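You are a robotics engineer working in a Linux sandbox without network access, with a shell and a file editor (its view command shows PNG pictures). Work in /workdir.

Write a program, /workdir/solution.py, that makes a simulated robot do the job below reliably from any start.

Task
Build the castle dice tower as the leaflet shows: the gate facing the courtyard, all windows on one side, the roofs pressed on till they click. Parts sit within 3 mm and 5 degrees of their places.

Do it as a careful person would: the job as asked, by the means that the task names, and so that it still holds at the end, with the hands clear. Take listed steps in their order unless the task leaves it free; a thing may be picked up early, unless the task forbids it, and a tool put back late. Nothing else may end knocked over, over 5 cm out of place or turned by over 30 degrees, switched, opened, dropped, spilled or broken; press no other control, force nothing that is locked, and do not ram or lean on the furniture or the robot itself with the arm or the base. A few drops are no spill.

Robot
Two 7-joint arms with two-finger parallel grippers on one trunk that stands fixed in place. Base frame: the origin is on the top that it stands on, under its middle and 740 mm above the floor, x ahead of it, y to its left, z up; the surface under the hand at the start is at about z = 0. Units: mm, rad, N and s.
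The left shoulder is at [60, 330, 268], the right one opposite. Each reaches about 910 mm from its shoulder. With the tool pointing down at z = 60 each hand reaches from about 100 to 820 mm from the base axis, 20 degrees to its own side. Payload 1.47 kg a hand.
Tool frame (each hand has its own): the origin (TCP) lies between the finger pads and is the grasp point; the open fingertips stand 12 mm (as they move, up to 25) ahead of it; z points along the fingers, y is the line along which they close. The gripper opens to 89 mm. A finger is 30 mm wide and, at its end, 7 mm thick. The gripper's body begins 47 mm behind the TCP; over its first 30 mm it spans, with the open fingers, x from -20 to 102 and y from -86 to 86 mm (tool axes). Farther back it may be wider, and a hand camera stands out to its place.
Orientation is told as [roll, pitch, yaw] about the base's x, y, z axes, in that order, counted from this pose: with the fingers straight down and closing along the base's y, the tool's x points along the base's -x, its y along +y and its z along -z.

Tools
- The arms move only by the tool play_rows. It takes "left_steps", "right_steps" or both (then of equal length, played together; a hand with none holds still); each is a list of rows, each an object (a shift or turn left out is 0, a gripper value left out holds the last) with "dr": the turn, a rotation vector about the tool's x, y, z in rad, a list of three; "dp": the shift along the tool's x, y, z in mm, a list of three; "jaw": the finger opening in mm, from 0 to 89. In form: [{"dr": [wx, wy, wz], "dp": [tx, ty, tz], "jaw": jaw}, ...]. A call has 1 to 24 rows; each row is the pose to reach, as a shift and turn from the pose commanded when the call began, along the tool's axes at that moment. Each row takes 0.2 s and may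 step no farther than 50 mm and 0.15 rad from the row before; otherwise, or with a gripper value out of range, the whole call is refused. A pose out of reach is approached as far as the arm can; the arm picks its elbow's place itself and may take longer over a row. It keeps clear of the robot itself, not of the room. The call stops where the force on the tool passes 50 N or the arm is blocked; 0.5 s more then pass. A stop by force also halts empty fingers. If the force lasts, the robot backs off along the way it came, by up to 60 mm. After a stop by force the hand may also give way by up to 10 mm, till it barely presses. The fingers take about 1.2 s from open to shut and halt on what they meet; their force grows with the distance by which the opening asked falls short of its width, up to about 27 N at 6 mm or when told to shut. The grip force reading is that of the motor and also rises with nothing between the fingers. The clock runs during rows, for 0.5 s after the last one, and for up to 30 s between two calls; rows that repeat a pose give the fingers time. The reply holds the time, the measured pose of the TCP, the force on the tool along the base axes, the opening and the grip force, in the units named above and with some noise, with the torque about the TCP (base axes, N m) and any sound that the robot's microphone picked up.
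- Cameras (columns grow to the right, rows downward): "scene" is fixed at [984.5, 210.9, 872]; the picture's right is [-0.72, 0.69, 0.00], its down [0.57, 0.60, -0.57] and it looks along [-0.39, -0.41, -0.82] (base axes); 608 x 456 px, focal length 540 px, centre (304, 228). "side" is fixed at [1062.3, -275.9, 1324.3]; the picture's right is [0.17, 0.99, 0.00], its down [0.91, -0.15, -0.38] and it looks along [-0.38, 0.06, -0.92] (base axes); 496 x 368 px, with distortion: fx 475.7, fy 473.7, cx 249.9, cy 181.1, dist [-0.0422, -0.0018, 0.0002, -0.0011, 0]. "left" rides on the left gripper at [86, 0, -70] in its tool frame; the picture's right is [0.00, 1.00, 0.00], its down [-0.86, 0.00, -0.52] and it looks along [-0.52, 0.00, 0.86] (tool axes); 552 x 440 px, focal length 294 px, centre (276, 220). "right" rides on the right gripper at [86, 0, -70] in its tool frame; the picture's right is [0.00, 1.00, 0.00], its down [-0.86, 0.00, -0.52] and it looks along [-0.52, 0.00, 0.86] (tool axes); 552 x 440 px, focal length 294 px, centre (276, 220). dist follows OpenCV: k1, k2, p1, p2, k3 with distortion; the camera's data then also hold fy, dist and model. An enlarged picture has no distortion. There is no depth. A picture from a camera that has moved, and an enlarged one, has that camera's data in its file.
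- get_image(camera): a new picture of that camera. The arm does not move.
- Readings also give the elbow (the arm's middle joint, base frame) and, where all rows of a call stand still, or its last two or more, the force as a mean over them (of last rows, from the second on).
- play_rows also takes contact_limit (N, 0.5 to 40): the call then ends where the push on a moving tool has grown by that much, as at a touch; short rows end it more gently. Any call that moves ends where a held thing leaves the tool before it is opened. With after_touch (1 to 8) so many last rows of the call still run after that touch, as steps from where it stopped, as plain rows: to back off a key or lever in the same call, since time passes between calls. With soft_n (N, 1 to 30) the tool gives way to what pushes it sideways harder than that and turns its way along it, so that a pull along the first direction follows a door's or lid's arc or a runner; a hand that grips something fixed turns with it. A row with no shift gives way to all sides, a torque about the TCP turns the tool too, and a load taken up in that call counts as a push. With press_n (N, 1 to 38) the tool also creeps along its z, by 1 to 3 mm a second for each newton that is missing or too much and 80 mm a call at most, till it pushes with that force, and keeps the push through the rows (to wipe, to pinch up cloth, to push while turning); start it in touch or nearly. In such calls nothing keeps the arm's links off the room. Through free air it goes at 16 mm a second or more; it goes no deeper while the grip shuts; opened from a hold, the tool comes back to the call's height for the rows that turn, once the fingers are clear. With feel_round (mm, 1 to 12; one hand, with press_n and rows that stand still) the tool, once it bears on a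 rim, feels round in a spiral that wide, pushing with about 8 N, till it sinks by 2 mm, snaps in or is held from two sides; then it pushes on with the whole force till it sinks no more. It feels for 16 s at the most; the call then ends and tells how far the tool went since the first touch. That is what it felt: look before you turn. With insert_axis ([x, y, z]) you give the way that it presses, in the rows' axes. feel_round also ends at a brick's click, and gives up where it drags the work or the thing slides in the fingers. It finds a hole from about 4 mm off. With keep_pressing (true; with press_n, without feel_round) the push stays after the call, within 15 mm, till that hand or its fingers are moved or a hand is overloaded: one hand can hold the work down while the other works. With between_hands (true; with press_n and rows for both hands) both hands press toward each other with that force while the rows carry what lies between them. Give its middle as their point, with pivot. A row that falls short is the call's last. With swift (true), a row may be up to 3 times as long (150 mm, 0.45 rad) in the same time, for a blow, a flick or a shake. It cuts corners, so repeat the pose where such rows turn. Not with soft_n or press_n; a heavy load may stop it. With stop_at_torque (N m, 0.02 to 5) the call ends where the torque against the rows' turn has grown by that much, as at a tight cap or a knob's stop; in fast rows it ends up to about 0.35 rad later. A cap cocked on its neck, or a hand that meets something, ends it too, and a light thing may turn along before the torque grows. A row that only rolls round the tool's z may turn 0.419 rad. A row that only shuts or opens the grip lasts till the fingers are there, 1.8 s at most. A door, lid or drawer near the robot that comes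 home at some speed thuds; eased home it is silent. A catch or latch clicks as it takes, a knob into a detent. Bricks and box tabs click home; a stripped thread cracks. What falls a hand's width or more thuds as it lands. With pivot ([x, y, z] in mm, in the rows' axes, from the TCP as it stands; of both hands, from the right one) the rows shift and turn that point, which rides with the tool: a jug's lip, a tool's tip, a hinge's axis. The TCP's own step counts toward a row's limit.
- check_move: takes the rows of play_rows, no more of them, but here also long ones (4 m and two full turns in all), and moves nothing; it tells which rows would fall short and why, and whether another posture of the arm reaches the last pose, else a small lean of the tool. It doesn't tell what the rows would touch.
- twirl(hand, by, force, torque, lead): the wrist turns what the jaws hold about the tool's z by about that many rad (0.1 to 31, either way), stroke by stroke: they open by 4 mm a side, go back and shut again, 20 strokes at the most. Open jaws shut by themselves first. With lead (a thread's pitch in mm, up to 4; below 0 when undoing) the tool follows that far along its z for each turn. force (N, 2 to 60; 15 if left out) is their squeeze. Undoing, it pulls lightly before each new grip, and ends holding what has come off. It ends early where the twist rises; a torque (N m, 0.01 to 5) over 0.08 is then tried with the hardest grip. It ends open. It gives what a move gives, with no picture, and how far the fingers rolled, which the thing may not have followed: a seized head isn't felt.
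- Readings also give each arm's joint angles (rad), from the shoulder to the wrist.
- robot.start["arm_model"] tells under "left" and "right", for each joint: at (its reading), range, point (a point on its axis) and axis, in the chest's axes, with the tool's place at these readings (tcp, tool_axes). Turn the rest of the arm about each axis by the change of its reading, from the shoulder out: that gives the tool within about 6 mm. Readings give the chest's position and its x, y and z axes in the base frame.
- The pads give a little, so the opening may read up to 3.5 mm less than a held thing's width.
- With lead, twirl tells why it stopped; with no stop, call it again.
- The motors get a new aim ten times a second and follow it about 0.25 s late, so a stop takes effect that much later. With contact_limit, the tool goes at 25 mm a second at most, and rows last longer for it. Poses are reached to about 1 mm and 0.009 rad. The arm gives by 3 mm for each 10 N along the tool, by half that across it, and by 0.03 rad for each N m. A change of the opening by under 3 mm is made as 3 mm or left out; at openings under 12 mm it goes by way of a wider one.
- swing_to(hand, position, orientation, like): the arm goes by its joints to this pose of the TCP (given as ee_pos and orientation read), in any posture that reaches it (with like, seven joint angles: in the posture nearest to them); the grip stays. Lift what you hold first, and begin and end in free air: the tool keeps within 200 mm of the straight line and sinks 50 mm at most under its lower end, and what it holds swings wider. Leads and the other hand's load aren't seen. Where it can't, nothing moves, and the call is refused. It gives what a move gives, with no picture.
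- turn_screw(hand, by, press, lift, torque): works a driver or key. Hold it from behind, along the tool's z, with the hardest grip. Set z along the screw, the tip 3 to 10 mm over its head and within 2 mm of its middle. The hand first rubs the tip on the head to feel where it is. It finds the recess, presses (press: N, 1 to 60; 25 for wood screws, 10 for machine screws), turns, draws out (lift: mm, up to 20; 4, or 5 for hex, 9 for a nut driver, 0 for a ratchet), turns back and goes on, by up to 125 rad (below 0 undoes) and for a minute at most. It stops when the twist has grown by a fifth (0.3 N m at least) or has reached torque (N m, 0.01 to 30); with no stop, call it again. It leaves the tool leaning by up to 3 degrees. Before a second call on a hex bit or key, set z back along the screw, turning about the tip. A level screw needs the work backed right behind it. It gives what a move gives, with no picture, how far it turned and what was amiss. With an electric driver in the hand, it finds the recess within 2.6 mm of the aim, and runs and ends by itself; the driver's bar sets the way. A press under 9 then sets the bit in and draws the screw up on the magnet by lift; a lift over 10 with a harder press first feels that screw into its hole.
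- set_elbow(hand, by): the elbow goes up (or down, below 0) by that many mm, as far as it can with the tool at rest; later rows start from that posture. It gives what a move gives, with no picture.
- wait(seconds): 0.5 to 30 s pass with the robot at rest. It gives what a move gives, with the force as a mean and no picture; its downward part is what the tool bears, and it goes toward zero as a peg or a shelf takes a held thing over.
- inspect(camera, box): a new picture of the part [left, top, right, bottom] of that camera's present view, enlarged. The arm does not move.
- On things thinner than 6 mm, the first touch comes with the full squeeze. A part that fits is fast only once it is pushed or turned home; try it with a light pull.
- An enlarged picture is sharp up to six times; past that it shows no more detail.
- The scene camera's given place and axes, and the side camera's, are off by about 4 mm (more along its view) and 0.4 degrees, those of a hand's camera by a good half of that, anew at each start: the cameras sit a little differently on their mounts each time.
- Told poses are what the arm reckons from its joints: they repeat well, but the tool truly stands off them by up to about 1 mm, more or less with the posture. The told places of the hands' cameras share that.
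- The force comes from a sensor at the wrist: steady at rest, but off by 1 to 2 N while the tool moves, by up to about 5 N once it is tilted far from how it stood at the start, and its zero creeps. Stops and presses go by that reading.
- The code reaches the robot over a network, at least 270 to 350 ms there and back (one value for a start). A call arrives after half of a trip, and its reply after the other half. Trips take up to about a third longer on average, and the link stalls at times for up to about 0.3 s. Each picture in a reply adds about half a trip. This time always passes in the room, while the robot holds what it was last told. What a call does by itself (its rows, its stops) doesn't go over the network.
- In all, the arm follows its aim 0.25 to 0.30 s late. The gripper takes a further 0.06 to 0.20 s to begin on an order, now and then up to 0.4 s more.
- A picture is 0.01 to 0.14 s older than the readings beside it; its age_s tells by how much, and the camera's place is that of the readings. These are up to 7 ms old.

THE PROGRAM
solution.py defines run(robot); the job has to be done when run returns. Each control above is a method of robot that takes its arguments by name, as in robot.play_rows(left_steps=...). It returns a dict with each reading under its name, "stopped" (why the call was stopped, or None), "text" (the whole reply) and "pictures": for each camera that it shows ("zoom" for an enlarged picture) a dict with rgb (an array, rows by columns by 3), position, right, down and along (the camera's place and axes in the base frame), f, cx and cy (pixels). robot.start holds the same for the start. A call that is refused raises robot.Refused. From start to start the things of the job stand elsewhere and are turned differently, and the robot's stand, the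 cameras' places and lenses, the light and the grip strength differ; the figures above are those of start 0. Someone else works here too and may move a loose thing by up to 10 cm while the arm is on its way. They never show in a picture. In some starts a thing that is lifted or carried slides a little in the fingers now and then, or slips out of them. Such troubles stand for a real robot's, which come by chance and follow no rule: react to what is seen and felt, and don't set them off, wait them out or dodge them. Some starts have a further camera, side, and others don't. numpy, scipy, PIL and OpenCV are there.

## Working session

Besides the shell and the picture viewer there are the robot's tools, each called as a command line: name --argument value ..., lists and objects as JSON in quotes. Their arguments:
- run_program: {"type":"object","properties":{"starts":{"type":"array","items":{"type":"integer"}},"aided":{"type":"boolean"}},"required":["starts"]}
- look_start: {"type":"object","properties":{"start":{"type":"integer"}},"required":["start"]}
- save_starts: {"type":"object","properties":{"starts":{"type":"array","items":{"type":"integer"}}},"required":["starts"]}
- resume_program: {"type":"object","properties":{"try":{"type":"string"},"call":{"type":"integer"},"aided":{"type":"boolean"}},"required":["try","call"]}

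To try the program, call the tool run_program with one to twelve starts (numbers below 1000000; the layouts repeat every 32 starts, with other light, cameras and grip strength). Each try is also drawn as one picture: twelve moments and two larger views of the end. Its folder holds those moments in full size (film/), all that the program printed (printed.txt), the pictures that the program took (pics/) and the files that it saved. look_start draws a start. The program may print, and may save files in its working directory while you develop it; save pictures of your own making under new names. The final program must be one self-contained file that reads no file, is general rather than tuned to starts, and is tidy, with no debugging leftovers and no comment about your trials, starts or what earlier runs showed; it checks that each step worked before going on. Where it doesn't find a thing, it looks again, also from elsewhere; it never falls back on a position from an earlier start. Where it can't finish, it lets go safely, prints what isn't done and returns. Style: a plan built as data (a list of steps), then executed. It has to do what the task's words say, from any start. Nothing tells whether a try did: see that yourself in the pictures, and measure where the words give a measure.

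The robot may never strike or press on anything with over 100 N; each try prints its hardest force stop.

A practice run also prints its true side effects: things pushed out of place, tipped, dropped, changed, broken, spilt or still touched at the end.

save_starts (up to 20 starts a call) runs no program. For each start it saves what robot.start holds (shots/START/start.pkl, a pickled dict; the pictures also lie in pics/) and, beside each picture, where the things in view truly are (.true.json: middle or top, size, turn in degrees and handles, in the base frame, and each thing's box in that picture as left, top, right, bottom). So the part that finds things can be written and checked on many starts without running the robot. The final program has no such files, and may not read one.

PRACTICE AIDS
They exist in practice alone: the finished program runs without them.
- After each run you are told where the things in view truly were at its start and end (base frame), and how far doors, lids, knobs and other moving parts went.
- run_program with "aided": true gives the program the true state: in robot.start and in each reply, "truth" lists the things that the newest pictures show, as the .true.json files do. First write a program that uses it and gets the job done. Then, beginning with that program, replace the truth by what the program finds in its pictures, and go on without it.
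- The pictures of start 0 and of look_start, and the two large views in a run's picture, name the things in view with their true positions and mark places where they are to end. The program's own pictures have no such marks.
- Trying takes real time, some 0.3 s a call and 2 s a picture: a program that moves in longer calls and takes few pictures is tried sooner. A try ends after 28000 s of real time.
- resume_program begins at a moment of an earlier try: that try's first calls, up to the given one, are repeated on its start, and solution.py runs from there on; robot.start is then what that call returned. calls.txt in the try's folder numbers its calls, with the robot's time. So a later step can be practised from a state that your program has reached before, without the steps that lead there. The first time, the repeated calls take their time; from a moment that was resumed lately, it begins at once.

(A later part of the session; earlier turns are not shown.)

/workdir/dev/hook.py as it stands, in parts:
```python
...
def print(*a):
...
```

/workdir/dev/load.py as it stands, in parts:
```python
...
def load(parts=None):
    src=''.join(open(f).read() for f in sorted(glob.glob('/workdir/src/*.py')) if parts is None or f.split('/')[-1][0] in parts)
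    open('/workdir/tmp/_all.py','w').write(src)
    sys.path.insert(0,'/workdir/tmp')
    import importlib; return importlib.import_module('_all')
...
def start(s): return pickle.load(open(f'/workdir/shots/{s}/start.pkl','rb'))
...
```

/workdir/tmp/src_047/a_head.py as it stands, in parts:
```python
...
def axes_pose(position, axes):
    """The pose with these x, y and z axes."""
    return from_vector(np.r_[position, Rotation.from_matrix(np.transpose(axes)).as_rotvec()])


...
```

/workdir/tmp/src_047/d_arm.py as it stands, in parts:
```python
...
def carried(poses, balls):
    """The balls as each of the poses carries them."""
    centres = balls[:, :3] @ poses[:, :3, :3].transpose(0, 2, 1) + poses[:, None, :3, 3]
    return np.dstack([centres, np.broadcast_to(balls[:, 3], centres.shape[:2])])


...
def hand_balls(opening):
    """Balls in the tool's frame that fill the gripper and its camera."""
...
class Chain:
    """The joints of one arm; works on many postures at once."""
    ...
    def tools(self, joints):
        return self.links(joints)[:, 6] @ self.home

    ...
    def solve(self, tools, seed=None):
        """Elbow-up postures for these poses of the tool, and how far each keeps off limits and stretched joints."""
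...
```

```bash
cd /workdir && cat src/e_planner.py; cat dev/mk.sh; cat dev/redrop.py
```

```text
# ------------------------------------------------------------------ planning of grips and ways

HOVER = 55.0  # height from which a hand goes straight down to a part
RELEASE = 4.0  # how far each finger opens to let go
MEETING_HEIGHT = 250.0  # where one hand passes a part to the other
PUSH_HEIGHTS = (1.7, 8.0, 12.0, 16.0)  # from the ground to over a tray's rim and the courtyard
PUSHERS = [  # costs and frames of shut fingertips that push along x: with their flat, their edge or one corner
    (0.0, [frame((0, y, 0), yaw * DEG) for y, yaw in product((0, -5, 5), (90, 270))]),
    (0.4, [frame((-9, 0, 0), yaw * DEG) for yaw in (0, 180)]),
    (1.5, [frame(yaw=yaw * DEG, pitch=0.5 * side) @ frame((-16 * side, 0, 0))
           for side, yaw in product((-1, 1), (90, 270))]),
]
CLASPS = np.array([  # frames of shut fingertips that press along x, with their edge or their flat, leaning aside
    frame(roll=roll) @ frame((7 - along, aside * np.sign(roll), 0), (yaw + turn) * DEG)
    for (yaw, along, aside), turn, roll in product(((0, 16, 7), (90, 7, 16)), (0, 180), np.arange(-3, 4) / 4)])


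def clearance(balls, solids):
    """For each set of balls, how far it keeps off the table and the solids, up to 30 mm."""
    centres, radii = balls[..., :3], balls[..., 3]
    gaps = np.minimum(centres[..., 2] - radii, 30.0)
    low, high = (centres - radii[..., None]).min(1), (centres + radii[..., None]).max(1)
    for shape, pose in solids:
        corners = apply(pose, shape.corners)
        first, last = corners.min(0) - 30, corners.max(0) + 30
        sets = np.flatnonzero(((high > first) & (low < last)).all(1))
        reach = radii[sets, :, None]
        row, column = np.nonzero(((centres[sets] + reach > first) & (centres[sets] - reach < last)).all(2))
        near = sets[row], column
        if len(row):
            gaps[near] = np.minimum(gaps[near], shape.distance(apply(inv(pose), centres[near])) - radii[near])
    return gaps.min(1)


def wrists(tools):
    return tools[:, :3, 3] - 247 * tools[:, :3, 2]


def within_reason(tools, shut=False):
    """Which poses of the tool have the wrist off the table and, unless shut or high up, the fingers about level."""
    return (shut | (np.abs(tools[:, 2, 1]) < 0.25) | (tools[:, 2, 3] > MEETING_HEIGHT)) & (wrists(tools)[:, 2] > 70)


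def posture_costs(arm, tools, opening, solids, least=1.0):
    """How awkward each pose of the tool is to come straight down to; infinite where that cannot be done."""
    solids = solids + arm.twin
    costs, gaps = np.full(len(tools), np.inf), np.full(len(tools), -np.inf)
    in_reach = norm(wrists(tools) - arm.chain.points[0], axis=1) < 730
    left = np.flatnonzero(within_reason(tools, opening == 0) & in_reach)
    if len(left):
        gaps[left] = clearance(carried(tools[left], hand_balls(opening)), solids)
        left = np.flatnonzero(gaps > least)
    if len(left):
        joints, leeway = arm.chain.solve(tools[left])
        above, leeway_above = arm.chain.solve(frame(HOVER * UP) @ tools[left])
        room = np.minimum(clearance(arm.chain.body(joints), solids), clearance(arm.chain.body(above), solids) + 10)
        for height, margin in ((20, 0), (HOVER, 2)):
            hand = carried(frame(height * UP) @ tools[left], hand_balls(opening))
            gaps[left] = np.minimum(gaps[left], clearance(hand, solids) - margin)
        elbow, forearm, wrist, roll = np.abs(joints[:, 3:]).T
        strain = ramp(roll, 2.0, 3.0) + ramp(elbow, 1.2, 0.7) + ramp(wrist, 0.6, 0.2)
        cost = 0.5 * strain + 0.5 * ramp(gaps[left], 5, 0) + ramp(room, 30, 0) + 0.1 * forearm
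        for goal in arm.shunned:
            near = norm(tools[left, :3, 3] + HOVER * UP - goal[:3, 3], axis=1) < 35
            cost += near * ((tools[left, :3, :3] * goal[:3, :3]).sum((1, 2)) > 2.7)
        usable = (np.minimum(leeway, leeway_above) > 0.2) & (np.abs(above - joints).max(1) < 0.6)
        costs[left] = np.where(usable & (room > 0) & (gaps[left] > least), cost, np.inf)
    return costs


@dataclass(frozen=True, eq=False)
class Grip:
    hold: np.ndarray  # the tool in the part's frame
    width: float
    slack: float  # the room for each finger as it comes down
    cost: float
    dig: float = 0.0  # how much deeper the fingertips go in the end, to the ground itself
    felt: bool = False  # whether a touch has told how deep the part sits in the fingers

    @property
    def opening(self):
        return self.width + 2 * self.slack


@lru_cache(None)
def grips(shape):
    """The ways to hold a part, the plainest first."""
    found, angles = [], np.arange(-120, 121, 7.5)
    for pinch, width, depths, offsets, cost in shape.pinches:
        for angle, flip, depth, offset, slack in product(angles, (0, np.pi), depths, offsets, (6, 3)):
            hold = pinch @ frame(pitch=angle * DEG) @ frame(yaw=flip) @ DOWN
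            hold = hold @ frame((offset, 0, depth - fingertip(width)))
            extra = abs(angle) / 30 + abs(offset) / 12 + 0.2 * (depth != depths[0]) + 0.4 * (slack < 6)
            eye = (hold @ MOUNT)[:3, 3]
            if shape.sway and eye[0] > 0:  # the flag may hide the foot of its pole from the camera
                extra += 0.4 + 3 * shape.hides(np.array([[2.5, 0, 6]]), eye)[0]
            found.append(Grip(hold, width, slack, cost + extra))
    return sorted(found, key=lambda grip: grip.cost)


@lru_cache(None)
def nips(shape):
    """The ways to hold a flat part by its edges, the plainest first."""
    found = []
    for (nip, width, cost), flip, slack in product(shape.nips, (0, np.pi), (5, 2.5)):
        hold = nip @ frame(yaw=flip) @ DOWN @ frame((0, 0, -fingertip(width)))
        found.append(Grip(hold, width, slack, cost + (slack < 5), dig=3.0))
    return sorted(found, key=lambda grip: grip.cost)


def equal_turns(shape):
    """The turns about its z that leave a part as it was."""
    count = 1 if shape.ramp is not None else shape.turns or 24
    return [frame(yaw=2 * np.pi * k / count) for k in range(count)]


def grip_costs(arm, some, poses, solids, letting_go):
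    """Posture costs for each of some grips at each pose of the part."""
    costs = np.zeros((len(some), len(poses)))
    openings = np.array([grip.width + 2 * RELEASE if letting_go else grip.opening for grip in some])
    for opening in np.unique(openings):
        holds = np.array([grip.hold for grip, wide in zip(some, openings) if wide == opening])
        tools = (np.array(poses) @ holds[:, None]).reshape(-1, 4, 4)
        batches = np.array_split(tools, len(tools) // 4000 + 1)
        each = np.concatenate([posture_costs(arm, batch, opening, solids) for batch in batches])
        costs[openings == opening] = each.reshape(len(holds), -1)
    return costs


@dataclass
class Transfer:
    cost: float
    arm: Arm
    grip: Grip
    source: np.ndarray
    goal: int  # which of the goals
    end: np.ndarray  # that goal


def transfers(arms, some, sources, goals, solids, tolls=0.0):
    """The ways to bring a part from one of its equal poses to a goal with one of some grips."""
    some = [grip for grip in some if all(within_reason(poses @ grip.hold).any() for poses in (sources, goals))]
    for arm in arms:
        taking = grip_costs(arm, some, sources, solids, letting_go=False)
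        able = np.flatnonzero(np.isfinite(taking.min(1)))
        for k, placing in zip(able, grip_costs(arm, [some[k] for k in able], goals, solids, letting_go=True) + tolls):
            cost = some[k].cost + taking[k].min() + 0.3 * arm.resting
            for goal in np.flatnonzero(np.isfinite(placing)):
                yield Transfer(cost + placing[goal], arm, some[k], sources[taking[k].argmin()], goal, goals[goal])


def best_transfer(arms, shape, pose, goals, solids, tolls=0.0, onward=None, holds=grips):
    """The best way to bring a part to one of the goals in one grip, or None; `tolls` are the goals' own costs.

    With `onward`, a second grip has to lead from that goal to one of these poses.
    """
    sources, goals = pose @ np.array(equal_turns(shape)), np.reshape(goals, (-1, 4, 4))
    ways, further = [], np.full(len(goals), 0.0 if onward is None else np.inf)
    best, done, every = None, 0, holds(shape)
    while done < len(every) and not (best and best.cost < every[done].cost + 0.6):
        some = every[done:done + done // 2 + 4]
        done += len(some)
        ways += transfers(arms, some, sources, goals, solids, tolls)
        if onward is not None:
            for way in transfers(arms, some, np.array(onward), goals, solids):
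                further[way.goal] = min(further[way.goal], way.cost)
        best = min((way for way in ways if np.isfinite(further[way.goal])),
                   key=lambda way: way.cost + further[way.goal], default=None)
    return best


def partners(arms, shape, goals, solids):
    """The pairs of a giver and a taker in which the taker can bring the part on to one of the goals."""
    meeting = frame((520, -120, MEETING_HEIGHT + 5))
    return [(giver, taker) for giver, taker in (arms, arms[::-1])
            if best_transfer([taker], shape, meeting, goals, solids)]


def nip_costs(arms, shape, poses, solids):
    """How awkward it is to nip a flat part in each of the poses, with room left for a second hand."""
    some = [grip for grip in nips(shape) if grip.cost < 2]
    return np.min([np.full(len(poses), np.inf)]
                  + [grip_costs(arm, some, poses, solids, letting_go=False).min(0) for arm in arms], axis=0)


def best_handover(arms, shape, pose, goals, solids, tolls):
    """Two transfers for a flat part: one hand nips it and holds it upright in the air, the other takes it on."""
    spots = product((430, 520), (-120, 0, 120), (MEETING_HEIGHT + 5, MEETING_HEIGHT + 70))
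    meetings = np.array([frame(spot, yaw) for spot, yaw in product(spots, np.arange(0, 360, 30) * DEG)])
    some = [grip for grip in nips(shape) if grip.cost < 2]
    firsts = list(transfers(arms, some, pose @ np.array(equal_turns(shape)), meetings, solids))
    pairs = []
    for giver, taker in partners(arms, shape, goals, solids):
        toward = taker.chain.points[0] - giver.chain.points[0]
        ranked = sorted((first for first in firsts if first.arm is giver),
                        key=lambda first: first.cost - (first.end @ first.grip.hold)[:3, 2] @ toward / 500)
        for first in ranked[:12]:
            joints, _ = giver.chain.solve((first.end @ first.grip.hold)[None])
            obstacles = solids + [giver.bulk(joints, first.grip.width)]
            second = best_transfer([taker], shape, first.end, goals, obstacles, tolls)
            if second:
                pairs.append([first, second])
                break
    return min(pairs, key=lambda pair: pair[0].cost + pair[1].cost, default=None)


def best_turn(arms, shape, pose, angle, solids):
    """The transfer that turns a part on the spot, by the angle or as much of it as one grip allows; or None."""
    path = pose @ np.array([frame(yaw=turn) for turn in np.linspace(0, np.clip(angle, -2.6, 2.6), 14)])
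    some, ways = grips(shape)[:60], []
    for arm in arms:
        for grip, costs in zip(some, grip_costs(arm, some, path, solids, letting_go=False)):
            costs = np.maximum.accumulate(costs) + np.linspace(5, 0, len(path))
            end = 1 + costs[1:].argmin()
            cost = costs[end] + grip.cost + norm(grip.hold[:2, 3]) / 5 + 0.3 * arm.resting
            ways.append(Transfer(cost, arm, grip, pose, end, path[end]))
    return min((way for way in ways if np.isfinite(way.cost)), key=lambda way: way.cost, default=None)


def touches(arms, tips, solids, shifts=(0 * UP,)):
    """The arms and poses with which shut fingers come down to one of these frames and make the shifts, best first."""
    tools, ways = np.array(tips) @ DOWN @ frame((0, 0, -fingertip(0))), []
    for arm in arms:
        costs = np.max([posture_costs(arm, frame(shift) @ tools, 0, solids) for shift in shifts], 0)
        ways += [(cost + arm.resting + 0.3 * angle_between(arm.tool, tool) + 10 * lean(tool @ DOWN), arm, tool)
                 for cost, tool in zip(costs, tools) if np.isfinite(cost)]
    return [way[1:] for way in sorted(ways, key=lambda way: way[0])]


def best_clasp(arms, shape, pose, shifts, solids):
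    """Both arms, with the poses in which shut fingers take a flat part by its ends and make the shifts; or None."""
    reach = (shape.corners[:, 0].max() + 10) * np.eye(3)[0]
    ends = [frame(apply(pose, shape.middle + side * reach) - 0.5 * UP, heading(pose) + (side > 0) * np.pi)
            for side in (-1, 1)]
    lefts, rights = (touches([arm], end @ CLASPS, solids, shifts)
                     for arm, end in zip(arms, sorted(ends, key=lambda end: -end[1, 3])))
    for (left, first), (right, second) in product(lefts, rights):
        bulk = left.bulk(left.chain.solve(first[None])[0], 0)
        if np.isfinite(posture_costs(right, second[None], 0, [bulk])[0]):
            return [(left, first), (right, second)]
    return None


def pushes(arms, shape, pose, ground, fixed, loose):
    """The ways to push a part by one of its sides, as frames for the fingertips and a shift; the roomiest end first."""
    def gaps(points, solids):
        return np.array([other.distance(apply(inv(place), points)) for other, place in solids])

    points = apply(pose, shape.wires)
    points[:, 2] = np.maximum(points[:, 2], ground + 2)
    free = points[gaps(points, fixed).min(0) > 0]
    axis = max(pose[:3, :3].T, key=lambda axis: -abs(axis[2]))
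    ways, costs = [], []
    for side, veer in product(np.arange(4) * np.pi / 2, np.arange(-16, 17, 4) * DEG):
        ahead = frame((*apply(pose, shape.middle)[:2], ground), np.arctan2(axis[1], axis[0]) + side)
        x, _, z = apply(inv(ahead), points).T
        spots = [ahead @ frame((x.min() - 10, x.min() * np.tan(veer), height)) for height in PUSH_HEIGHTS
                 if height < z[x < x.min() + 6].max() - 2]
        shoved = False
        for length in range(3, 76, 3) if spots else ():
            shift = length * (ahead @ frame(yaw=veer))[:3, 0]
            hit = gaps(free + shift, fixed + loose).min(1) < -1.2
            shoved = shoved | hit
            if hit[:len(fixed)].any():
                break
            if length % 15 == 0:
                footprint = (points + shift) * (1, 1, 0) + (ground + 1) * UP
                crowding = sum(np.mean(gaps(footprint + r * UP, fixed + loose).min(0) < r) for r in (1, 5, 10, 16))
                ways.append((spots, shift))
                costs.append(crowding + shoved.sum() + abs(veer) + 0.002 * length)
    ends = np.reshape([shifted(pose, shift) for _, shift in ways], (-1, 4, 4))
    plain = [replace(grip, hold=turn @ grip.hold) for grip, turn in product(grips(shape)[:2], equal_turns(shape))]
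    for solids, weight in ((fixed, 1.0), (fixed + loose, 0.3)):
        taking = [grip_costs(arm, nips(shape) + plain, ends, solids, letting_go=False) for arm in arms]
        costs = costs + weight * np.min(taking, axis=(0, 1), initial=4)
    ranked = sorted(product(zip(costs, ways), PUSHERS), key=lambda pair: pair[0][0] + pair[1][0])
    return [([spot @ tip for spot, tip in product(spots, tips)], shift) for (_, (spots, shift)), (_, tips) in ranked]


def routes(arm, goal, solids):
    """Clear ways to the goal, short ones first: how far to rise, and the postures to swing through."""
    def room(joints, some):
        hand = carried(arm.chain.tools(joints), balls)
        return min(clearance(hand, some).min(), clearance(arm.chain.body(joints), some).min() + 14)

    def is_clear(first, last, demands):
        joints = np.linspace(first, last, int(np.abs(last - first).max() / 0.06) + 3)
        path = arm.chain.tools(joints)[:, :3, 3]
        return (norm(path - np.linspace(path[0], path[-1], len(path)), axis=1).max() < 170
                and path[:, 2].min() > path[[0, -1], 2].min() - 35
                and all(room(joints, some) > margin for some, margin in demands))

    balls, solids = hand_balls(round(arm.opening)), solids + arm.twin
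    if arm.load:
        points = apply(inv(arm.grip.hold), arm.load.shape.wires)
        balls = np.r_[balls, np.c_[points, np.zeros(len(points))]]
    heights = np.array([0, 30, 60, 100, 150])
    lifts = np.array([frame(height * UP) for height in heights])
    starts, start_leeway = arm.chain.solve(lifts @ arm.tool, arm.joints)
    ends, end_leeway = arm.chain.solve(lifts @ goal)
    options = list(product(np.flatnonzero((start_leeway > 0.08) | (heights == 0)), np.flatnonzero(end_leeway > 0.08),
                           (0, 0.15, 0.35, 0.6)))
    options.sort(key=lambda o: heights[o[0]] + heights[o[1]] + 500 * o[2] + 60 * bool(o[2]))
    gaps = [room(arm.joints, [solid]) for solid in solids]
    # from a tight spot, it is enough to come hardly nearer to what is near already
    escape = [([solid for solid, gap in zip(solids, gaps) if gap > 5], 2)]
    escape += [([solid], gap - 3) for solid, gap in zip(solids, gaps) if gap <= 5]
    for demands, (a, b, back) in product(([(solids, 14)], [(solids, 6)], [(solids, 2)], escape), options):
        between = (starts[a] + ends[b]) / 2 - back * np.array([0, 1, 0, -0.5, 0, -0.5, 0])
        stops = [starts[a]] + [between] * bool(back) + [ends[b]]
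        if all(is_clear(first, last, demands) for first, last in zip(stops, stops[1:])):
            yield heights[a], stops[1:]
#!/bin/bash
cd /workdir; if [ "$1" = final ]; then cat src/*.py > solution.py; else cat src/*.py dev/hook.py $1 > solution.py; fi
python -c "import solution" && python -m pyflakes solution.py 2>/dev/null | head
"""redrop.py RUN [k]: builds solution.py that goes on right after the k-th drop (default last) of a try; prints the call"""
import sys,pickle,subprocess,re
run=sys.argv[1]; L=open(f'/workdir/runs/{run}/dev.txt').read().split('\n')
i=[k for k,l in enumerate(L) if 'slipped out' in l][int(sys.argv[2]) if len(sys.argv)>2 else -1]
kind=re.search('the (.*) slipped',L[i])[1]
n=[int(l.split()[1]) for l in L[:i] if 'snapshot' in l][-1]
last=[l for l in L[:i] if re.match(r' +#\d+ t',l)][-1]; call=int(last.split()[0][1:]); p=[float(x) for x in re.search(r' p\[(.*?)\]',last)[1].split()]
src=[float(x) for x in re.search(r'from \[(.*?)\]',[l for l in L[:i] if l.startswith('== '+kind)][-1])[1].split()]
snap=pickle.load(open(f'/workdir/runs/{run}/snaps.pkl','rb'))[n]; snap['n']=call
t=min((t for t in snap['things'] if t['kind']==kind and t['seat'] is None),key=lambda t:sum((t['pose'][:2,3]-src[:2])**2))
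t['known']=False; t['pose']=t['pose'].copy(); t['pose'][:3,3]=p
stop=[k for k,s in enumerate(['pillar','short rampart','long rampart','gatehouse']) if s==kind][0]+1
open('/workdir/tmp/resume_extra.py','w').write(f'''
_RESUME = _pickle.loads({pickle.dumps(snap)!r})
_work_off, _attempt = Builder.work_off, Builder.attempt
def _first(b, plan):
    b.attempt(b.take_bearings)
    _work_off(b, plan)
def _capped(table, action, *a):
    if _time.process_time() > 700:
        print('CPU CAP')
        return False
    return _attempt(table, action, *a)
Builder.work_off, Builder.attempt = _first, _capped
PLAN[:] = PLAN[:{stop}] + PLAN[-1:]
''')
subprocess.run(['/workdir/dev/mk.sh','tmp/resume_extra.py']); print(kind,n,'call',call,p)
```

```bash
cd /workdir && cat > solution.py <<'E'
def run(robot):
    s = robot.start
    print(s["text"])
    for cam in ("scene", "side"):
        r = robot.get_image(camera=cam)
    for t in r["truth"]:
        print({k: v for k, v in t.items() if k != "box"})
E
```

```text
(no output)
```

resume_program --try "047_start224" --call 229 --aided true

```text
start 224: the program ran to its end; ended at 546 s after 2 calls; force stops 0; side effects: dt roof3 is still touched; picture: runs/048_start224/film.png
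truly, at the start (base frame, mm): castle courtyard middle [556.0, -203.0, 7.0], turned 81.0 degrees; grey gatehouse middle [491.0, -430.0, 34.0], turned 92.0 degrees; beige storey middle [614.0, -546.0, 28.0], turned 92.0 degrees; purple storey middle [611.0, -426.0, 28.0], turned 92.0 degrees; battlement crown middle [494.0, -550.0, 24.0], turned 92.0 degrees; long rampart middle [650.0, 50.0, 21.0], turned 90.0 degrees; long rampart middle [595.0, 50.0, 21.0], turned 90.0 degrees; short rampart middle [650.0, 170.0, 21.0], turned 180.0 degrees; corner pillar middle [465.0, 0.0, 26.0], turned 90.0 degrees; red pennant middle [465.0, 125.0, 30.0], turned 90.0 degrees; corner pillar middle [465.0, 55.0, 26.0], turned 90.0 degrees; yellow pennant middle [465.0, 190.0, 30.0], turned 90.0 degrees; blue turret roof middle [533.0, 5.0, 17.0], turned 90.0 degrees; blue turret roof middle [511.0, 48.0, 11.0], turned -99.0 degrees; blue turret roof middle [542.0, 94.0, 11.0], turned -59.0 degrees; blue turret roof middle [533.0, 170.0, 17.0], turned 90.0 degrees
truly, at the end (base frame, mm): castle courtyard middle [556.0, -203.0, 7.0], turned 81.0 degrees; grey gatehouse middle [546.0, -266.0, 38.0], turned 81.0 degrees; beige storey middle [546.0, -267.0, 86.0], turned 81.0 degrees; purple storey middle [546.0, -266.0, 128.0], turned 81.0 degrees; battlement crown middle [547.0, -266.0, 166.0], turned -9.0 degrees; long rampart middle [523.0, -179.0, 25.0], turned 81.0 degrees; long rampart middle [594.0, -190.0, 25.0], turned 81.0 degrees; short rampart middle [569.0, -123.0, 25.0], turned -99.0 degrees; corner pillar middle [533.0, -117.0, 30.0], turned 81.0 degrees; red pennant middle [464.0, 126.0, 30.0], turned 90.0 degrees; corner pillar middle [604.0, -129.0, 30.0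], turned 81.0 degrees; yellow pennant middle [465.0, 191.0, 30.0], turned 90.0 degrees; blue turret roof middle [532.0, 5.0, 17.0], turned 90.0 degrees; blue turret roof middle [510.0, 48.0, 11.0], turned -99.0 degrees; blue turret roof middle [542.0, 95.0, 66.0], turned -61.0 degrees; blue turret roof middle [532.0, 170.0, 17.0], turned 90.0 degrees

right_joint angles: [-0.578, -0.548, 0.01, 2.253, 0.007, 1.433, -0.569]
right_elbow: [-30.2, -271.1, 546.1]
left joints allow a turn about the tool's z of: [3.316, -3.316]
chest position: [0.1, -0.1, 268.0]
chest axes: [[1.0, 0.0, 0.0], [0.0, 1.0, 0.0], [0.0, 0.0, 1.0]]
{'name': 'castle courtyard', 'centre': [556.0, -203.0, 7.0], 'size': [204.0, 104.0, 14.0], 'yaw': 81.0, 'tilt': 0, 'foot_top_z': [0.0, 14.0]}
{'name': 'grey gatehouse', 'centre': [546.0, -266.0, 38.0], 'size': [56.0, 56.0, 60.0], 'yaw': 81.0, 'tilt': 0, 'foot_top_z': [8.0, 68.0]}
{'name': 'beige storey', 'centre': [546.0, -267.0, 86.0], 'size': [56.0, 56.0, 48.0], 'yaw': 81.0, 'tilt': 0, 'foot_top_z': [62.0, 110.0]}
{'name': 'purple storey', 'centre': [546.0, -266.0, 128.0], 'size': [56.0, 56.0, 48.0], 'yaw': 81.0, 'tilt': 0, 'foot_top_z': [104.0, 152.0]}
{'name': 'battlement crown', 'centre': [547.0, -266.0, 166.0], 'size': [60.0, 60.0, 40.0], 'yaw': -9.0, 'tilt': 0, 'foot_top_z': [146.0, 186.0]}
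{'name': 'long rampart', 'centre': [523.0, -179.0, 25.0], 'size': [96.0, 5.0, 34.0], 'yaw': 81.0, 'tilt': 0, 'foot_top_z': [8.0, 42.0]}
{'name': 'long rampart', 'centre': [594.0, -190.0, 25.0], 'size': [96.0, 5.0, 34.0], 'yaw': 81.0, 'tilt': 0, 'foot_top_z': [8.0, 42.0]}
{'name': 'short rampart', 'centre': [569.0, -123.0, 25.0], 'size': [5.0, 46.0, 34.0], 'yaw': -99.0, 'tilt': 0, 'foot_top_z': [8.0, 42.0]}
{'name': 'corner pillar', 'centre': [533.0, -117.0, 30.0], 'size': [20.0, 20.0, 44.0], 'yaw': 81.0, 'tilt': 0, 'foot_top_z': [8.0, 52.0]}
{'name': 'red pennant', 'centre': [464.0, 126.0, 30.0], 'size': [24.0, 5.0, 52.0], 'yaw': 90.0, 'tilt': 3, 'foot_top_z': [3.0, 56.0]}
{'name': 'corner pillar', 'centre': [604.0, -129.0, 30.0], 'size': [20.0, 20.0, 44.0], 'yaw': 81.0, 'tilt': 0, 'foot_top_z': [8.0, 52.0]}
{'name': 'yellow pennant', 'centre': [465.0, 191.0, 30.0], 'size': [24.0, 5.0, 52.0], 'yaw': 90.0, 'tilt': 3, 'foot_top_z': [3.0, 56.0]}
{'name': 'blue turret roof', 'centre': [532.0, 5.0, 17.0], 'size': [21.0, 21.0, 26.0], 'yaw': 90.0, 'tilt': 0, 'foot_top_z': [4.0, 30.0]}
{'name': 'blue turret roof', 'centre': [510.0, 48.0, 11.0], 'size': [21.0, 21.0, 26.0], 'yaw': -99.0, 'tilt': 117, 'foot_top_z': [-6.0, 28.0]}
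{'name': 'blue turret roof', 'centre': [542.0, 94.0, 66.0], 'size': [21.0, 21.0, 26.0], 'yaw': -61.0, 'tilt': 117, 'foot_top_z': [49.0, 84.0]}
{'name': 'blue turret roof', 'centre': [532.0, 170.0, 17.0], 'size': [21.0, 21.0, 26.0], 'yaw': 90.0, 'tilt': 0, 'foot_top_z': [4.0, 30.0]}
```

```bash
cd /workdir && cat runs/048_start224/printed.txt | head -30
```

```text
t: 544.5
left_ee_pos: [544.0, 93.9, 88.6]
left_orientation: [0.002, -0.592, 2.667]
left_wrist_force: [-0.1, 0.2, -1.0]
left_mean force: [-0.5, 0.36, -0.64]
left_moment: [0.0, 0.07, 0.02]
left_opening: 20.4
left_gripper_force: 27.8
left_joint angles: [0.449, 0.942, 0.017, 1.03, -0.019, 1.763, -0.01]
left_elbow: [301.0, 213.0, 397.9]
right_ee_pos: [329.9, -499.9, 329.6]
right_orientation: [0.0, 0.004, 3.141]
right_wrist_force: [0.6, 0.0, 0.0]
right_mean force: [0.61, 0.05, 0.08]
right_moment: [-0.02, 0.09, -0.01]
right_opening: 64.0
right_gripper_force: 0.2
right_joint angles: [-0.578, -0.548, 0.01, 2.253, 0.007, 1.433, -0.569]
right_elbow: [-30.2, -271.1, 546.1]
left joints allow a turn about the tool's z of: [3.316, -3.316]
chest position: [0.1, -0.1, 268.0]
chest axes: [[1.0, 0.0, 0.0], [0.0, 1.0, 0.0], [0.0, 0.0, 1.0]]
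{'name': 'castle courtyard', 'centre': [556.0, -203.0, 7.0], 'size': [204.0, 104.0, 14.0], 'yaw': 81.0, 'tilt': 0, 'foot_top_z': [0.0, 14.0]}
{'name': 'grey gatehouse', 'centre': [546.0, -266.0, 38.0], 'size': [56.0, 56.0, 60.0], 'yaw': 81.0, 'tilt': 0, 'foot_top_z': [8.0, 68.0]}
{'name': 'beige storey', 'centre': [546.0, -267.0, 86.0], 'size': [56.0, 56.0, 48.0], 'yaw': 81.0, 'tilt': 0, 'foot_top_z': [62.0, 110.0]}
{'name': 'purple storey', 'centre': [546.0, -266.0, 128.0], 'size': [56.0, 56.0, 48.0], 'yaw': 81.0, 'tilt': 0, 'foot_top_z': [104.0, 152.0]}
{'name': 'battlement crown', 'centre': [547.0, -266.0, 166.0], 'size': [60.0, 60.0, 40.0], 'yaw': -9.0, 'tilt': 0, 'foot_top_z': [146.0, 186.0]}
{'name': 'long rampart', 'centre': [523.0, -179.0, 25.0], 'size': [96.0, 5.0, 34.0], 'yaw': 81.0, 'tilt': 0, 'foot_top_z': [8.0, 42.0]}
{'name': 'long rampart', 'centre': [594.0, -190.0, 25.0], 'size': [96.0, 5.0, 34.0], 'yaw': 81.0, 'tilt': 0, 'foot_top_z': [8.0, 42.0]}
{'name': 'short rampart', 'centre': [569.0, -123.0, 25.0], 'size': [5.0, 46.0, 34.0], 'yaw': -99.0, 'tilt': 0, 'foot_top_z': [8.0, 42.0]}
```

resume_program --try "047_start224" --call 230 --aided true

```text
start 224: the program ran to its end; ended at 550 s after 2 calls; force stops 0; side effects: dt roof3 is still touched; picture: runs/049_start224/film.png
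truly, at the start (base frame, mm): castle courtyard middle [556.0, -203.0, 7.0], turned 81.0 degrees; grey gatehouse middle [491.0, -430.0, 34.0], turned 92.0 degrees; beige storey middle [614.0, -546.0, 28.0], turned 92.0 degrees; purple storey middle [611.0, -426.0, 28.0], turned 92.0 degrees; battlement crown middle [494.0, -550.0, 24.0], turned 92.0 degrees; long rampart middle [650.0, 50.0, 21.0], turned 90.0 degrees; long rampart middle [595.0, 50.0, 21.0], turned 90.0 degrees; short rampart middle [650.0, 170.0, 21.0], turned 180.0 degrees; corner pillar middle [465.0, 0.0, 26.0], turned 90.0 degrees; red pennant middle [465.0, 125.0, 30.0], turned 90.0 degrees; corner pillar middle [465.0, 55.0, 26.0], turned 90.0 degrees; yellow pennant middle [465.0, 190.0, 30.0], turned 90.0 degrees; blue turret roof middle [533.0, 5.0, 17.0], turned 90.0 degrees; blue turret roof middle [511.0, 48.0, 11.0], turned -99.0 degrees; blue turret roof middle [542.0, 94.0, 11.0], turned -59.0 degrees; blue turret roof middle [533.0, 170.0, 17.0], turned 90.0 degrees
truly, at the end (base frame, mm): castle courtyard middle [554.0, -237.0, 7.0], turned 74.0 degrees; grey gatehouse middle [537.0, -298.0, 38.0], turned 74.0 degrees; beige storey middle [537.0, -298.0, 86.0], turned 74.0 degrees; purple storey middle [537.0, -298.0, 128.0], turned 74.0 degrees; battlement crown middle [537.0, -298.0, 166.0], turned -16.0 degrees; long rampart middle [524.0, -209.0, 25.0], turned 74.0 degrees; long rampart middle [594.0, -228.0, 25.0], turned 74.0 degrees; short rampart middle [575.0, -158.0, 25.0], turned -106.0 degrees; corner pillar middle [541.0, -149.0, 30.0], turned 75.0 degrees; red pennant middle [476.0, 75.0, 29.0], turned 89.0 degrees; corner pillar middle [661.0, -205.0,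 10.0], turned 97.0 degrees; yellow pennant middle [475.0, 141.0, 29.0], turned 94.0 degrees; blue turret roof middle [542.0, -45.0, 17.0], turned 90.0 degrees; blue turret roof middle [521.0, -1.0, 11.0], turned -100.0 degrees; blue turret roof middle [527.0, -240.0, 309.0], turned 143.0 degrees; blue turret roof middle [543.0, 121.0, 17.0], turned 89.0 degrees
0.09, 0.0]
right_opening: 64.0
right_gripper_force: 0.1
right_joint angles: [-0.578, -0.548, 0.01, 2.253, 0.007, 1.433, -0.569]
right_elbow: [-29.9, -271.1, 546.0]
chest position: [0.1, -0.1, 268.0]
chest axes: [[1.0, 0.0, 0.0], [0.0, 1.0, 0.0], [0.0, 0.0, 1.0]]
{'name': 'castle courtyard', 'centre': [554.0, -237.0, 7.0], 'size': [204.0, 104.0, 14.0], 'yaw': 74.0, 'tilt': 0, 'foot_top_z': [0.0, 14.0]}
{'name': 'grey gatehouse', 'centre': [537.0, -298.0, 38.0], 'size': [56.0, 56.0, 60.0], 'yaw': 74.0, 'tilt': 0, 'foot_top_z': [8.0, 68.0]}
{'name': 'beige storey', 'centre': [537.0, -298.0, 86.0], 'size': [56.0, 56.0, 48.0], 'yaw': 74.0, 'tilt': 0, 'foot_top_z': [62.0, 110.0]}
{'name': 'purple storey', 'centre': [537.0, -298.0, 128.0], 'size': [56.0, 56.0, 48.0], 'yaw': 74.0, 'tilt': 0, 'foot_top_z': [104.0, 152.0]}
{'name': 'battlement crown', 'centre': [537.0, -298.0, 166.0], 'size': [60.0, 60.0, 40.0], 'yaw': -16.0, 'tilt': 0, 'foot_top_z': [146.0, 186.0]}
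{'name': 'long rampart', 'centre': [524.0, -209.0, 25.0], 'size': [96.0, 5.0, 34.0], 'yaw': 74.0, 'tilt': 0, 'foot_top_z': [8.0, 42.0]}
{'name': 'long rampart', 'centre': [594.0, -228.0, 25.0], 'size': [96.0, 5.0, 34.0], 'yaw': 74.0, 'tilt': 0, 'foot_top_z': [8.0, 42.0]}
{'name': 'short rampart', 'centre': [575.0, -158.0, 25.0], 'size': [5.0, 46.0, 34.0], 'yaw': -106.0, 'tilt': 0, 'foot_top_z': [8.0, 42.0]}
{'name': 'corner pillar', 'centre': [541.0, -149.0, 30.0], 'size': [20.0, 20.0, 44.0], 'yaw': 75.0, 'tilt': 0, 'foot_top_z': [8.0, 52.0]}
{'name': 'red pennant', 'centre': [476.0, 75.0, 29.0], 'size': [24.0, 5.0, 52.0], 'yaw': 89.0, 'tilt': 4, 'foot_top_z': [3.0, 56.0]}
{'name': 'corner pillar', 'centre': [661.0, -205.0, 10.0], 'size': [20.0, 20.0, 44.0], 'yaw': 97.0, 'tilt': 88, 'foot_top_z': [-1.0, 21.0]}
{'name': 'yellow pennant', 'centre': [475.0, 141.0, 29.0], 'size': [24.0, 5.0, 52.0], 'yaw': 94.0, 'tilt': 4, 'foot_top_z': [3.0, 56.0]}
{'name': 'blue turret roof', 'centre': [542.0, -45.0, 17.0], 'size': [21.0, 21.0, 26.0], 'yaw': 90.0, 'tilt': 0, 'foot_top_z': [4.0, 30.0]}
{'name': 'blue turret roof', 'centre': [521.0, -1.0, 11.0], 'size': [21.0, 21.0, 26.0], 'yaw': -100.0, 'tilt': 117, 'foot_top_z': [-6.0, 28.0]}
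{'name': 'blue turret roof', 'centre': [527.0, -240.0, 309.0], 'size': [21.0, 21.0, 26.0], 'yaw': 143.0, 'tilt': 1, 'foot_top_z': [296.0, 322.0]}
{'name': 'blue turret roof', 'centre': [543.0, 121.0, 17.0], 'size': [21.0, 21.0, 26.0], 'yaw': 89.0, 'tilt': 0, 'foot_top_z': [4.0, 30.0]}
```

```bash
cd /workdir && cp tmp/final_047.py solution.py && head -22 runs/049_start224/printed.txt; ls shots | head -50; grep -n "def __init__" -A40 src/f_table.py | head -130
```

```text
t: 548.5
left_ee_pos: [514.9, -223.3, 300.8]
left_orientation: [-0.007, 1.443, 2.187]
left_wrist_force: [-1.1, -0.4, 3.0]
left_moment: [0.36, 0.25, 0.17]
left_opening: 20.4
left_gripper_force: 27.9
left_joint angles: [0.188, 0.759, 0.923, 1.962, 0.105, -0.81, -0.651]
left_elbow: [273.1, 247.0, 459.0]
right_ee_pos: [329.8, -499.9, 329.7]
right_orientation: [0.0, 0.003, 3.141]
right_wrist_force: [0.7, 0.2, 0.1]
right_moment: [-0.03, 0.09, 0.0]
right_opening: 64.0
right_gripper_force: 0.1
right_joint angles: [-0.578, -0.548, 0.01, 2.253, 0.007, 1.433, -0.569]
right_elbow: [-29.9, -271.1, 546.0]
chest position: [0.1, -0.1, 268.0]
chest axes: [[1.0, 0.0, 0.0], [0.0, 1.0, 0.0], [0.0, 0.0, 1.0]]
{'name': 'castle courtyard', 'centre': [554.0, -237.0, 7.0], 'size': [204.0, 104.0, 14.0], 'yaw': 74.0, 'tilt': 0, 'foot_top_z': [0.0, 14.0]}
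{'name': 'grey gatehouse', 'centre': [537.0, -298.0, 38.0], 'size': [56.0, 56.0, 60.0], 'yaw': 74.0, 'tilt': 0, 'foot_top_z': [8.0, 68.0]}
{'name': 'beige storey', 'centre': [537.0, -298.0, 86.0], 'size': [56.0, 56.0, 48.0], 'yaw': 74.0, 'tilt': 0, 'foot_top_z': [62.0, 110.0]}
0
1
10
11
12
13
14
15
16
17
18
19
2
20
21
22
23
24
25
26
27
28
29
3
30
31
4
5
6
7
8
9
47:    def __init__(self, robot, things):
48-        self.robot, self.things = robot, things
49-        readings = dict(robot.start)
50-        self.arms = [Arm(robot, side, readings) for side in ("left", "right")]
51-        self.arms[0].twin, self.arms[1].twin = self.arms[1].parked_bulk(), self.arms[0].parked_bulk()
52-        self.stand = stand_shape(), np.eye(4)
53-        self.leaflet = headroom_shape(), np.eye(4)
54-        self.scene = View(robot.start["pictures"]["scene"])
55-        self.courtyard = self.all("courtyard")[0]
56-        self.courtyard.seat = np.eye(4)
57-
58-    def all(self, kind):
59-        return [thing for thing in self.things if thing.kind == kind]
60-
61-    def known(self, *but):
62-        return [thing for thing in self.things if thing.known and thing not in but]
63-
64-    def lost(self):
65-        return [thing for thing in self.things if thing.pose is not None and not thing.known]
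66-
67-    def loose(self, *but):
68-        return [thing for thing in self.known(*but) if thing.seat is None and thing.kind not in GROUNDS]
69-
70-    def built(self):
71-        return [thing for thing in self.things if thing.seat is not None and thing is not self.courtyard]
72-
73-    def solids(self, *but):
74-        holders = [(thing.shape.holder, thing.berth) for thing in self.things
75-                   if thing.shape.holder and thing.berth is not None and lean(thing.berth) < 0.2]
76-        return [(thing.shape, thing.pose) for thing in self.known(*but)] + holders + [self.stand, self.leaflet]
77-
78-    def occluders(self, arm, *but):
79-        return self.solids(*but) + [(fingers_shape(round(arm.opening)), arm.tool)]
80-
81-    def ground(self, point):
82-        """The level of what a loose part would stand on at the point."""
83-        for thing in self.known():
84-            if thing.kind in GROUNDS and (np.abs(apply(inv(thing.pose), point)) < thing.shape.corners.max(0))[:2].all():
85-                return GROUNDS[thing.kind]
86-        return 0.0
87-
```

save_starts --starts '[224]'

```text
shots/224: start.pkl, pics/000_scene.true.json, pics/000_right.true.json, pics/000_left.true.json, pics/000_side.true.json
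```

```bash
cd /workdir && cat > tmp/sw.py <<'E'
import sys,pickle; sys.path.insert(0,'/workdir')
from solution import *
st=pickle.load(open('shots/224/start.pkl','rb'))
ch=Chain(st['arm_model']['left'],axes_pose(st['chest position'],st['chest axes']))
np.set_printoptions(precision=2,suppress=True,linewidth=160)
a=np.array([0.449, 0.942, 0.017, 1.03, -0.019, 1.763, -0.01]); b=np.array([0.188, 0.759, 0.923, 1.962, 0.105, -0.81, -0.651])
goal=ch.tools(b); print(goal[0])
p,lee=ch.solve(goal); print('planned',p,lee, ch.limits.T)
for name,e in (('planned',p[0]),('actual',b)):
    J=np.linspace(a,e,21); T=ch.tools(J); B=carried(T,hand_balls(20))
    print(name)
    for t,bb in zip(T,B):
        k=(bb[:,2]-bb[:,3]).argmin(); print(t[:3,3], 'low',bb[k], 'z',t[:3,2])
E
python tmp/sw.py; grep -h "swing_to" runs/0[34]*/dev.txt | head -5
```

```text
[[   0.07   -0.81    0.58  515.37]
 [  -0.11   -0.58   -0.8  -223.22]
 [   0.99   -0.     -0.13  300.79]
 [   0.      0.      0.      1.  ]]
planned [[ 0.83  0.56  0.    1.96 -0.15 -0.82  0.09]] [0.77] [[-3.05 -2.02 -3.05 -0.05 -3.05 -1.66 -3.05]
 [ 3.05  2.06  3.05  3.16  3.05  3.11  3.05]]
planned
[544.    93.23  88.39] low [551.14 108.61  58.72   0.  ] z [-0.5   0.25 -0.83]
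[559.02  75.8   77.84] low [553.14  59.94  48.15   0.  ] z [-0.41  0.23 -0.88]
[573.63  57.51  69.95] low [570.2   40.52  40.5    0.  ] z [-0.32  0.2  -0.93]
[587.51  38.43  64.75] low [586.43  20.2   35.87   0.  ] z [-0.23  0.16 -0.96]
[600.37  18.66  62.25] low [601.48  -0.9   34.25   0.  ] z [-0.14  0.12 -0.98]
[611.91  -1.68  62.43] low [615.04 -22.63  35.63   0.  ] z [-0.05  0.08 -1.  ]
[621.86 -22.42  65.26] low [600.12 -27.16  39.32   0.  ] z [ 0.04  0.02 -1.  ]
[629.97 -43.39  70.65] low [610.41 -49.1   43.22   0.  ] z [ 0.12 -0.03 -0.99]
[636.01 -64.38  78.51] low [618.67 -71.25  49.88   0.  ] z [ 0.21 -0.09 -0.97]
[639.79 -85.15  88.72] low [624.66 -93.36  59.2    0.  ] z [ 0.28 -0.16 -0.95]
[ 641.15 -105.45  101.12] low [ 628.18 -115.16   71.03    0.  ] z [ 0.35 -0.22 -0.91]
[ 639.96 -125.02  115.55] low [ 629.08 -136.37   85.21    0.  ] z [ 0.41 -0.29 -0.86]
[ 636.15 -143.58  131.81] low [ 627.23 -156.7   101.55    0.  ] z [ 0.47 -0.36 -0.81]
[ 629.67 -160.85  149.71] low [ 622.57 -175.84  119.84    0.  ] z [ 0.51 -0.43 -0.74]
[ 620.53 -176.54  169.02] low [ 615.07 -193.49  139.85    0.  ] z [ 0.55 -0.49 -0.67]
[ 608.77 -190.39  189.51] low [ 604.75 -209.32  161.35    0.  ] z [ 0.58 -0.56 -0.59]
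[ 594.49 -202.12  210.93] low [ 591.68 -223.05  184.07    0.  ] z [ 0.6  -0.62 -0.51]
[ 577.82 -211.48  233.02] low [ 575.98 -234.39  207.74    0.  ] z [ 0.61 -0.68 -0.42]
[ 558.93 -218.25  255.54] low [ 489.4  -134.06  245.46   23.  ] z [ 0.61 -0.73 -0.32]
[ 538.04 -222.22  278.21] low [ 472.29 -137.02  257.15   23.  ] z [ 0.6  -0.77 -0.23]
[ 515.37 -223.22  300.79] low [ 454.06 -138.06  268.96   23.  ] z [ 0.58 -0.8  -0.13]
actual
[544.    93.23  88.39] low [551.14 108.61  58.72   0.  ] z [-0.5   0.25 -0.83]
[553.62  69.7   72.73] low [562.96  81.92  42.22   0.  ] z [-0.44  0.19 -0.88]
[562.25  44.75  60.31] low [573.75  53.74  29.41   0.  ] z [-0.38  0.12 -0.91]
[569.86  18.81  51.23] low [583.46  24.54  20.41   0.  ] z [-0.33  0.05 -0.94]
[576.41  -7.69  45.56] low [592.02  -5.16  15.28   0.  ] z [-0.27 -0.03 -0.96]
[581.85 -34.31  43.31] low [599.4  -34.88  14.     0.  ] z [-0.21 -0.11 -0.97]
[586.17 -60.63  44.43] low [582.12 -42.35  15.84   0.  ] z [-0.15 -0.19 -0.97]
[589.31 -86.24  48.82] low [587.63 -70.39  18.6    0.  ] z [-0.09 -0.27 -0.96]
[ 591.27 -110.75   56.35] low [591.99 -97.44  24.89   0.  ] z [-0.03 -0.34 -0.94]
[ 592.   -133.81   66.85] low [ 595.15 -123.09   34.55    0.  ] z [ 0.03 -0.42 -0.91]
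[ 591.5  -155.07   80.09] low [ 597.09 -146.96   47.37    0.  ] z [ 0.09 -0.49 -0.87]
[ 589.72 -174.25   95.83] low [ 597.76 -168.69   63.08    0.  ] z [ 0.15 -0.55 -0.82]
[ 586.67 -191.09  113.79] low [ 597.12 -187.99   81.41    0.  ] z [ 0.21 -0.61 -0.76]
[ 582.31 -205.37  133.69] low [ 595.15 -204.57  102.04    0.  ] z [ 0.26 -0.67 -0.7 ]
[ 576.65 -216.9   155.22] low [ 591.82 -218.22  124.63    0.  ] z [ 0.32 -0.71 -0.63]
[ 569.68 -225.55  178.06] low [ 587.1  -228.76  148.84    0.  ] z [ 0.37 -0.75 -0.55]
[ 561.4  -231.21  201.9 ] low [ 580.99 -236.07  174.33    0.  ] z [ 0.42 -0.78 -0.47]
[ 551.81 -233.83  226.4 ] low [ 573.46 -240.04  200.71    0.  ] z [ 0.46 -0.8  -0.39]
[ 540.92 -233.35  251.26] low [ 481.37 -142.12  238.8    23.  ] z [ 0.5  -0.81 -0.3 ]
[ 528.77 -229.81  276.15] low [ 468.14 -141.2   253.85   23.  ] z [ 0.54 -0.81 -0.22]
[ 515.37 -223.22  300.79] low [ 454.07 -138.06  268.96   23.  ] z [ 0.58 -0.8  -0.13]
    #274 REFUSED swing_to it found no way there; nothing moved
    #264 REFUSED swing_to it found no way there; nothing moved
    #235 REFUSED swing_to it found no way there; nothing moved
    #245 REFUSED swing_to it found no way there; nothing moved
    #150 REFUSED swing_to it found no way there; nothing moved
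```

```bash
cd /workdir && cat dev/hook.py | head -90; grep -h "swing_to" runs/042*/dev.txt runs/040*/dev.txt | head -8; ls runs/*/dev.txt | wc -l
```

```text
# ---- development log
import pickle as _pickle, time as _time, sys as _sys, traceback as _tb
np.set_printoptions(precision=2, suppress=True, linewidth=250)
_LOG, _STATE, _LINES, _print = [], {}, [], print


def print(*a):
    line = ' '.join(map(str, a))
    _LINES.append(line)
    with open('dev.txt', 'a') as f:
        f.write(line + '\n')
    if not line.startswith((' ', '=')):
        _print(line)


class _Proxy:
    def __init__(self, robot):
        self._r, self.start, self.Refused, self.n = robot, robot.start, robot.Refused, _STATE.get('n', 0)

    def __getattr__(self, name):
        def call(**kw):
            self.n += 1
            try:
                r = getattr(self._r, name)(**kw)
            except self.Refused as e:
                self.n -= 1
                print(f'    #{self.n} REFUSED {name} {e}')
                raise
            side = kw.get('hand') or ('left' if 'left_steps' in kw else 'right' if 'right_steps' in kw else None)
            if side:
                rows = kw.get(side + '_steps', [{}])
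                opt = {k: np.round(v, 2).tolist() for k, v in kw.items() if k in ('contact_limit', 'press_n', 'insert_axis', 'soft_n')}
                heard = [l for l in r['text'].split('\n') if l.startswith('heard')]
                who = [f.f_code.co_name for f, _ in _tb.walk_stack(_sys._getframe(1))]
                who = [w for w in who if w not in ('play', 'glide', 'carry', 'w', 'swing', 'bear_down', 'call')][:2]
                print(f"    #{self.n} t{r['t']:.0f} {side[0]} {name[:5]} {'<'.join(who)} n{len(rows)} {opt or ''} p{np.array(r[side + '_ee_pos'])} "
                      f"F{np.array(r[side + '_wrist_force'])} o{r[side + '_opening']} {heard or ''} {(r['stopped'] or '')[:90]}")
            return r
        return call


def _wrap(owner, name, after=None, before=None):
    f = getattr(owner, name) if not isinstance(owner, dict) else owner[name]

    def w(*a, **k):
        b = before(*a, **k) if before else None
        t = _time.process_time()
        r = f(*a, **k)
        if after:
            after(r, b, _time.process_time() - t, *a, **k)
        return r
    w.__name__ = name
    owner.__setitem__(name, w) if isinstance(owner, dict) else setattr(owner, name, w)


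def _v(pose):
    return f"{pose[:3, 3]} h{heading(pose) / DEG:.1f} l{lean(pose) / DEG:.1f}"


def _d(a, b):
    v = to_vector(inv(a) @ b)
    return f"d{v[:3]} r{v[3:] / DEG}"


def _name(shape):
    return next((k for k, s in SHAPES.items() if s is shape), '?')


def _looked(view, b, dt, arm, points=None):
    table = _STATE['table']
    who = [f.f_code.co_name for f, _ in _tb.walk_stack(_sys._getframe(1)) if f.f_code.co_name not in ('w', 'close_up')][0]
    view.entry = dict(n=table.robot.n, who=who, side=arm.side, pose=view.pose, f=view.f, cx=view.centre[0] + .5, cy=view.centre[1] + .5,
                      png=cv2.imencode('.png', view.rgb)[1], mat=view.mat, tool=arm.tool, opening=arm.opening, fits=[],
                      things=[(t.kind, t.pose, t.seat, t is arm.load) for t in table.known()], leaflet=table.leaflet[1])
    _LOG.append(view.entry)
    print(f'    #{table.robot.n} look {len(_LOG) - 1} {who}')


def _fitted(r, b, dt, view, shape, pose, *a, **k):
    who = [f.f_code.co_name for f, _ in _tb.walk_stack(_sys._getframe(1)) if f.f_code.co_name not in ('w', 'close_up')][0]
    if who == 'measure_load' and a[0][0] > 4:
        _STATE.setdefault('wide', []).append(r)
        if len(_STATE['wide']) < 9:
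            return
        r = max(_STATE['wide'], key=lambda x: x.quality + (x is r) * -(0.1 + 0.008 * shape.farthest(pose, r.pose)))
        _STATE['wide'] = []
        print(f'      wide q{r.quality:.2f} {_d(pose, r.pose)}')
    elif who not in ('lock_on', 'settled', 'search', 'calibrate', 'lock_on_askew') and hasattr(view, 'entry'):
    #225 REFUSED swing_to it found no way there; nothing moved
    #266 REFUSED swing_to it found no way there; nothing moved
    #267 REFUSED swing_to it found no way there; nothing moved
    #268 REFUSED swing_to it found no way there; nothing moved
    #269 REFUSED swing_to it found no way there; nothing moved
    #153 REFUSED swing_to it found no way there; nothing moved
    #227 REFUSED swing_to it found no way there; nothing moved
134
```

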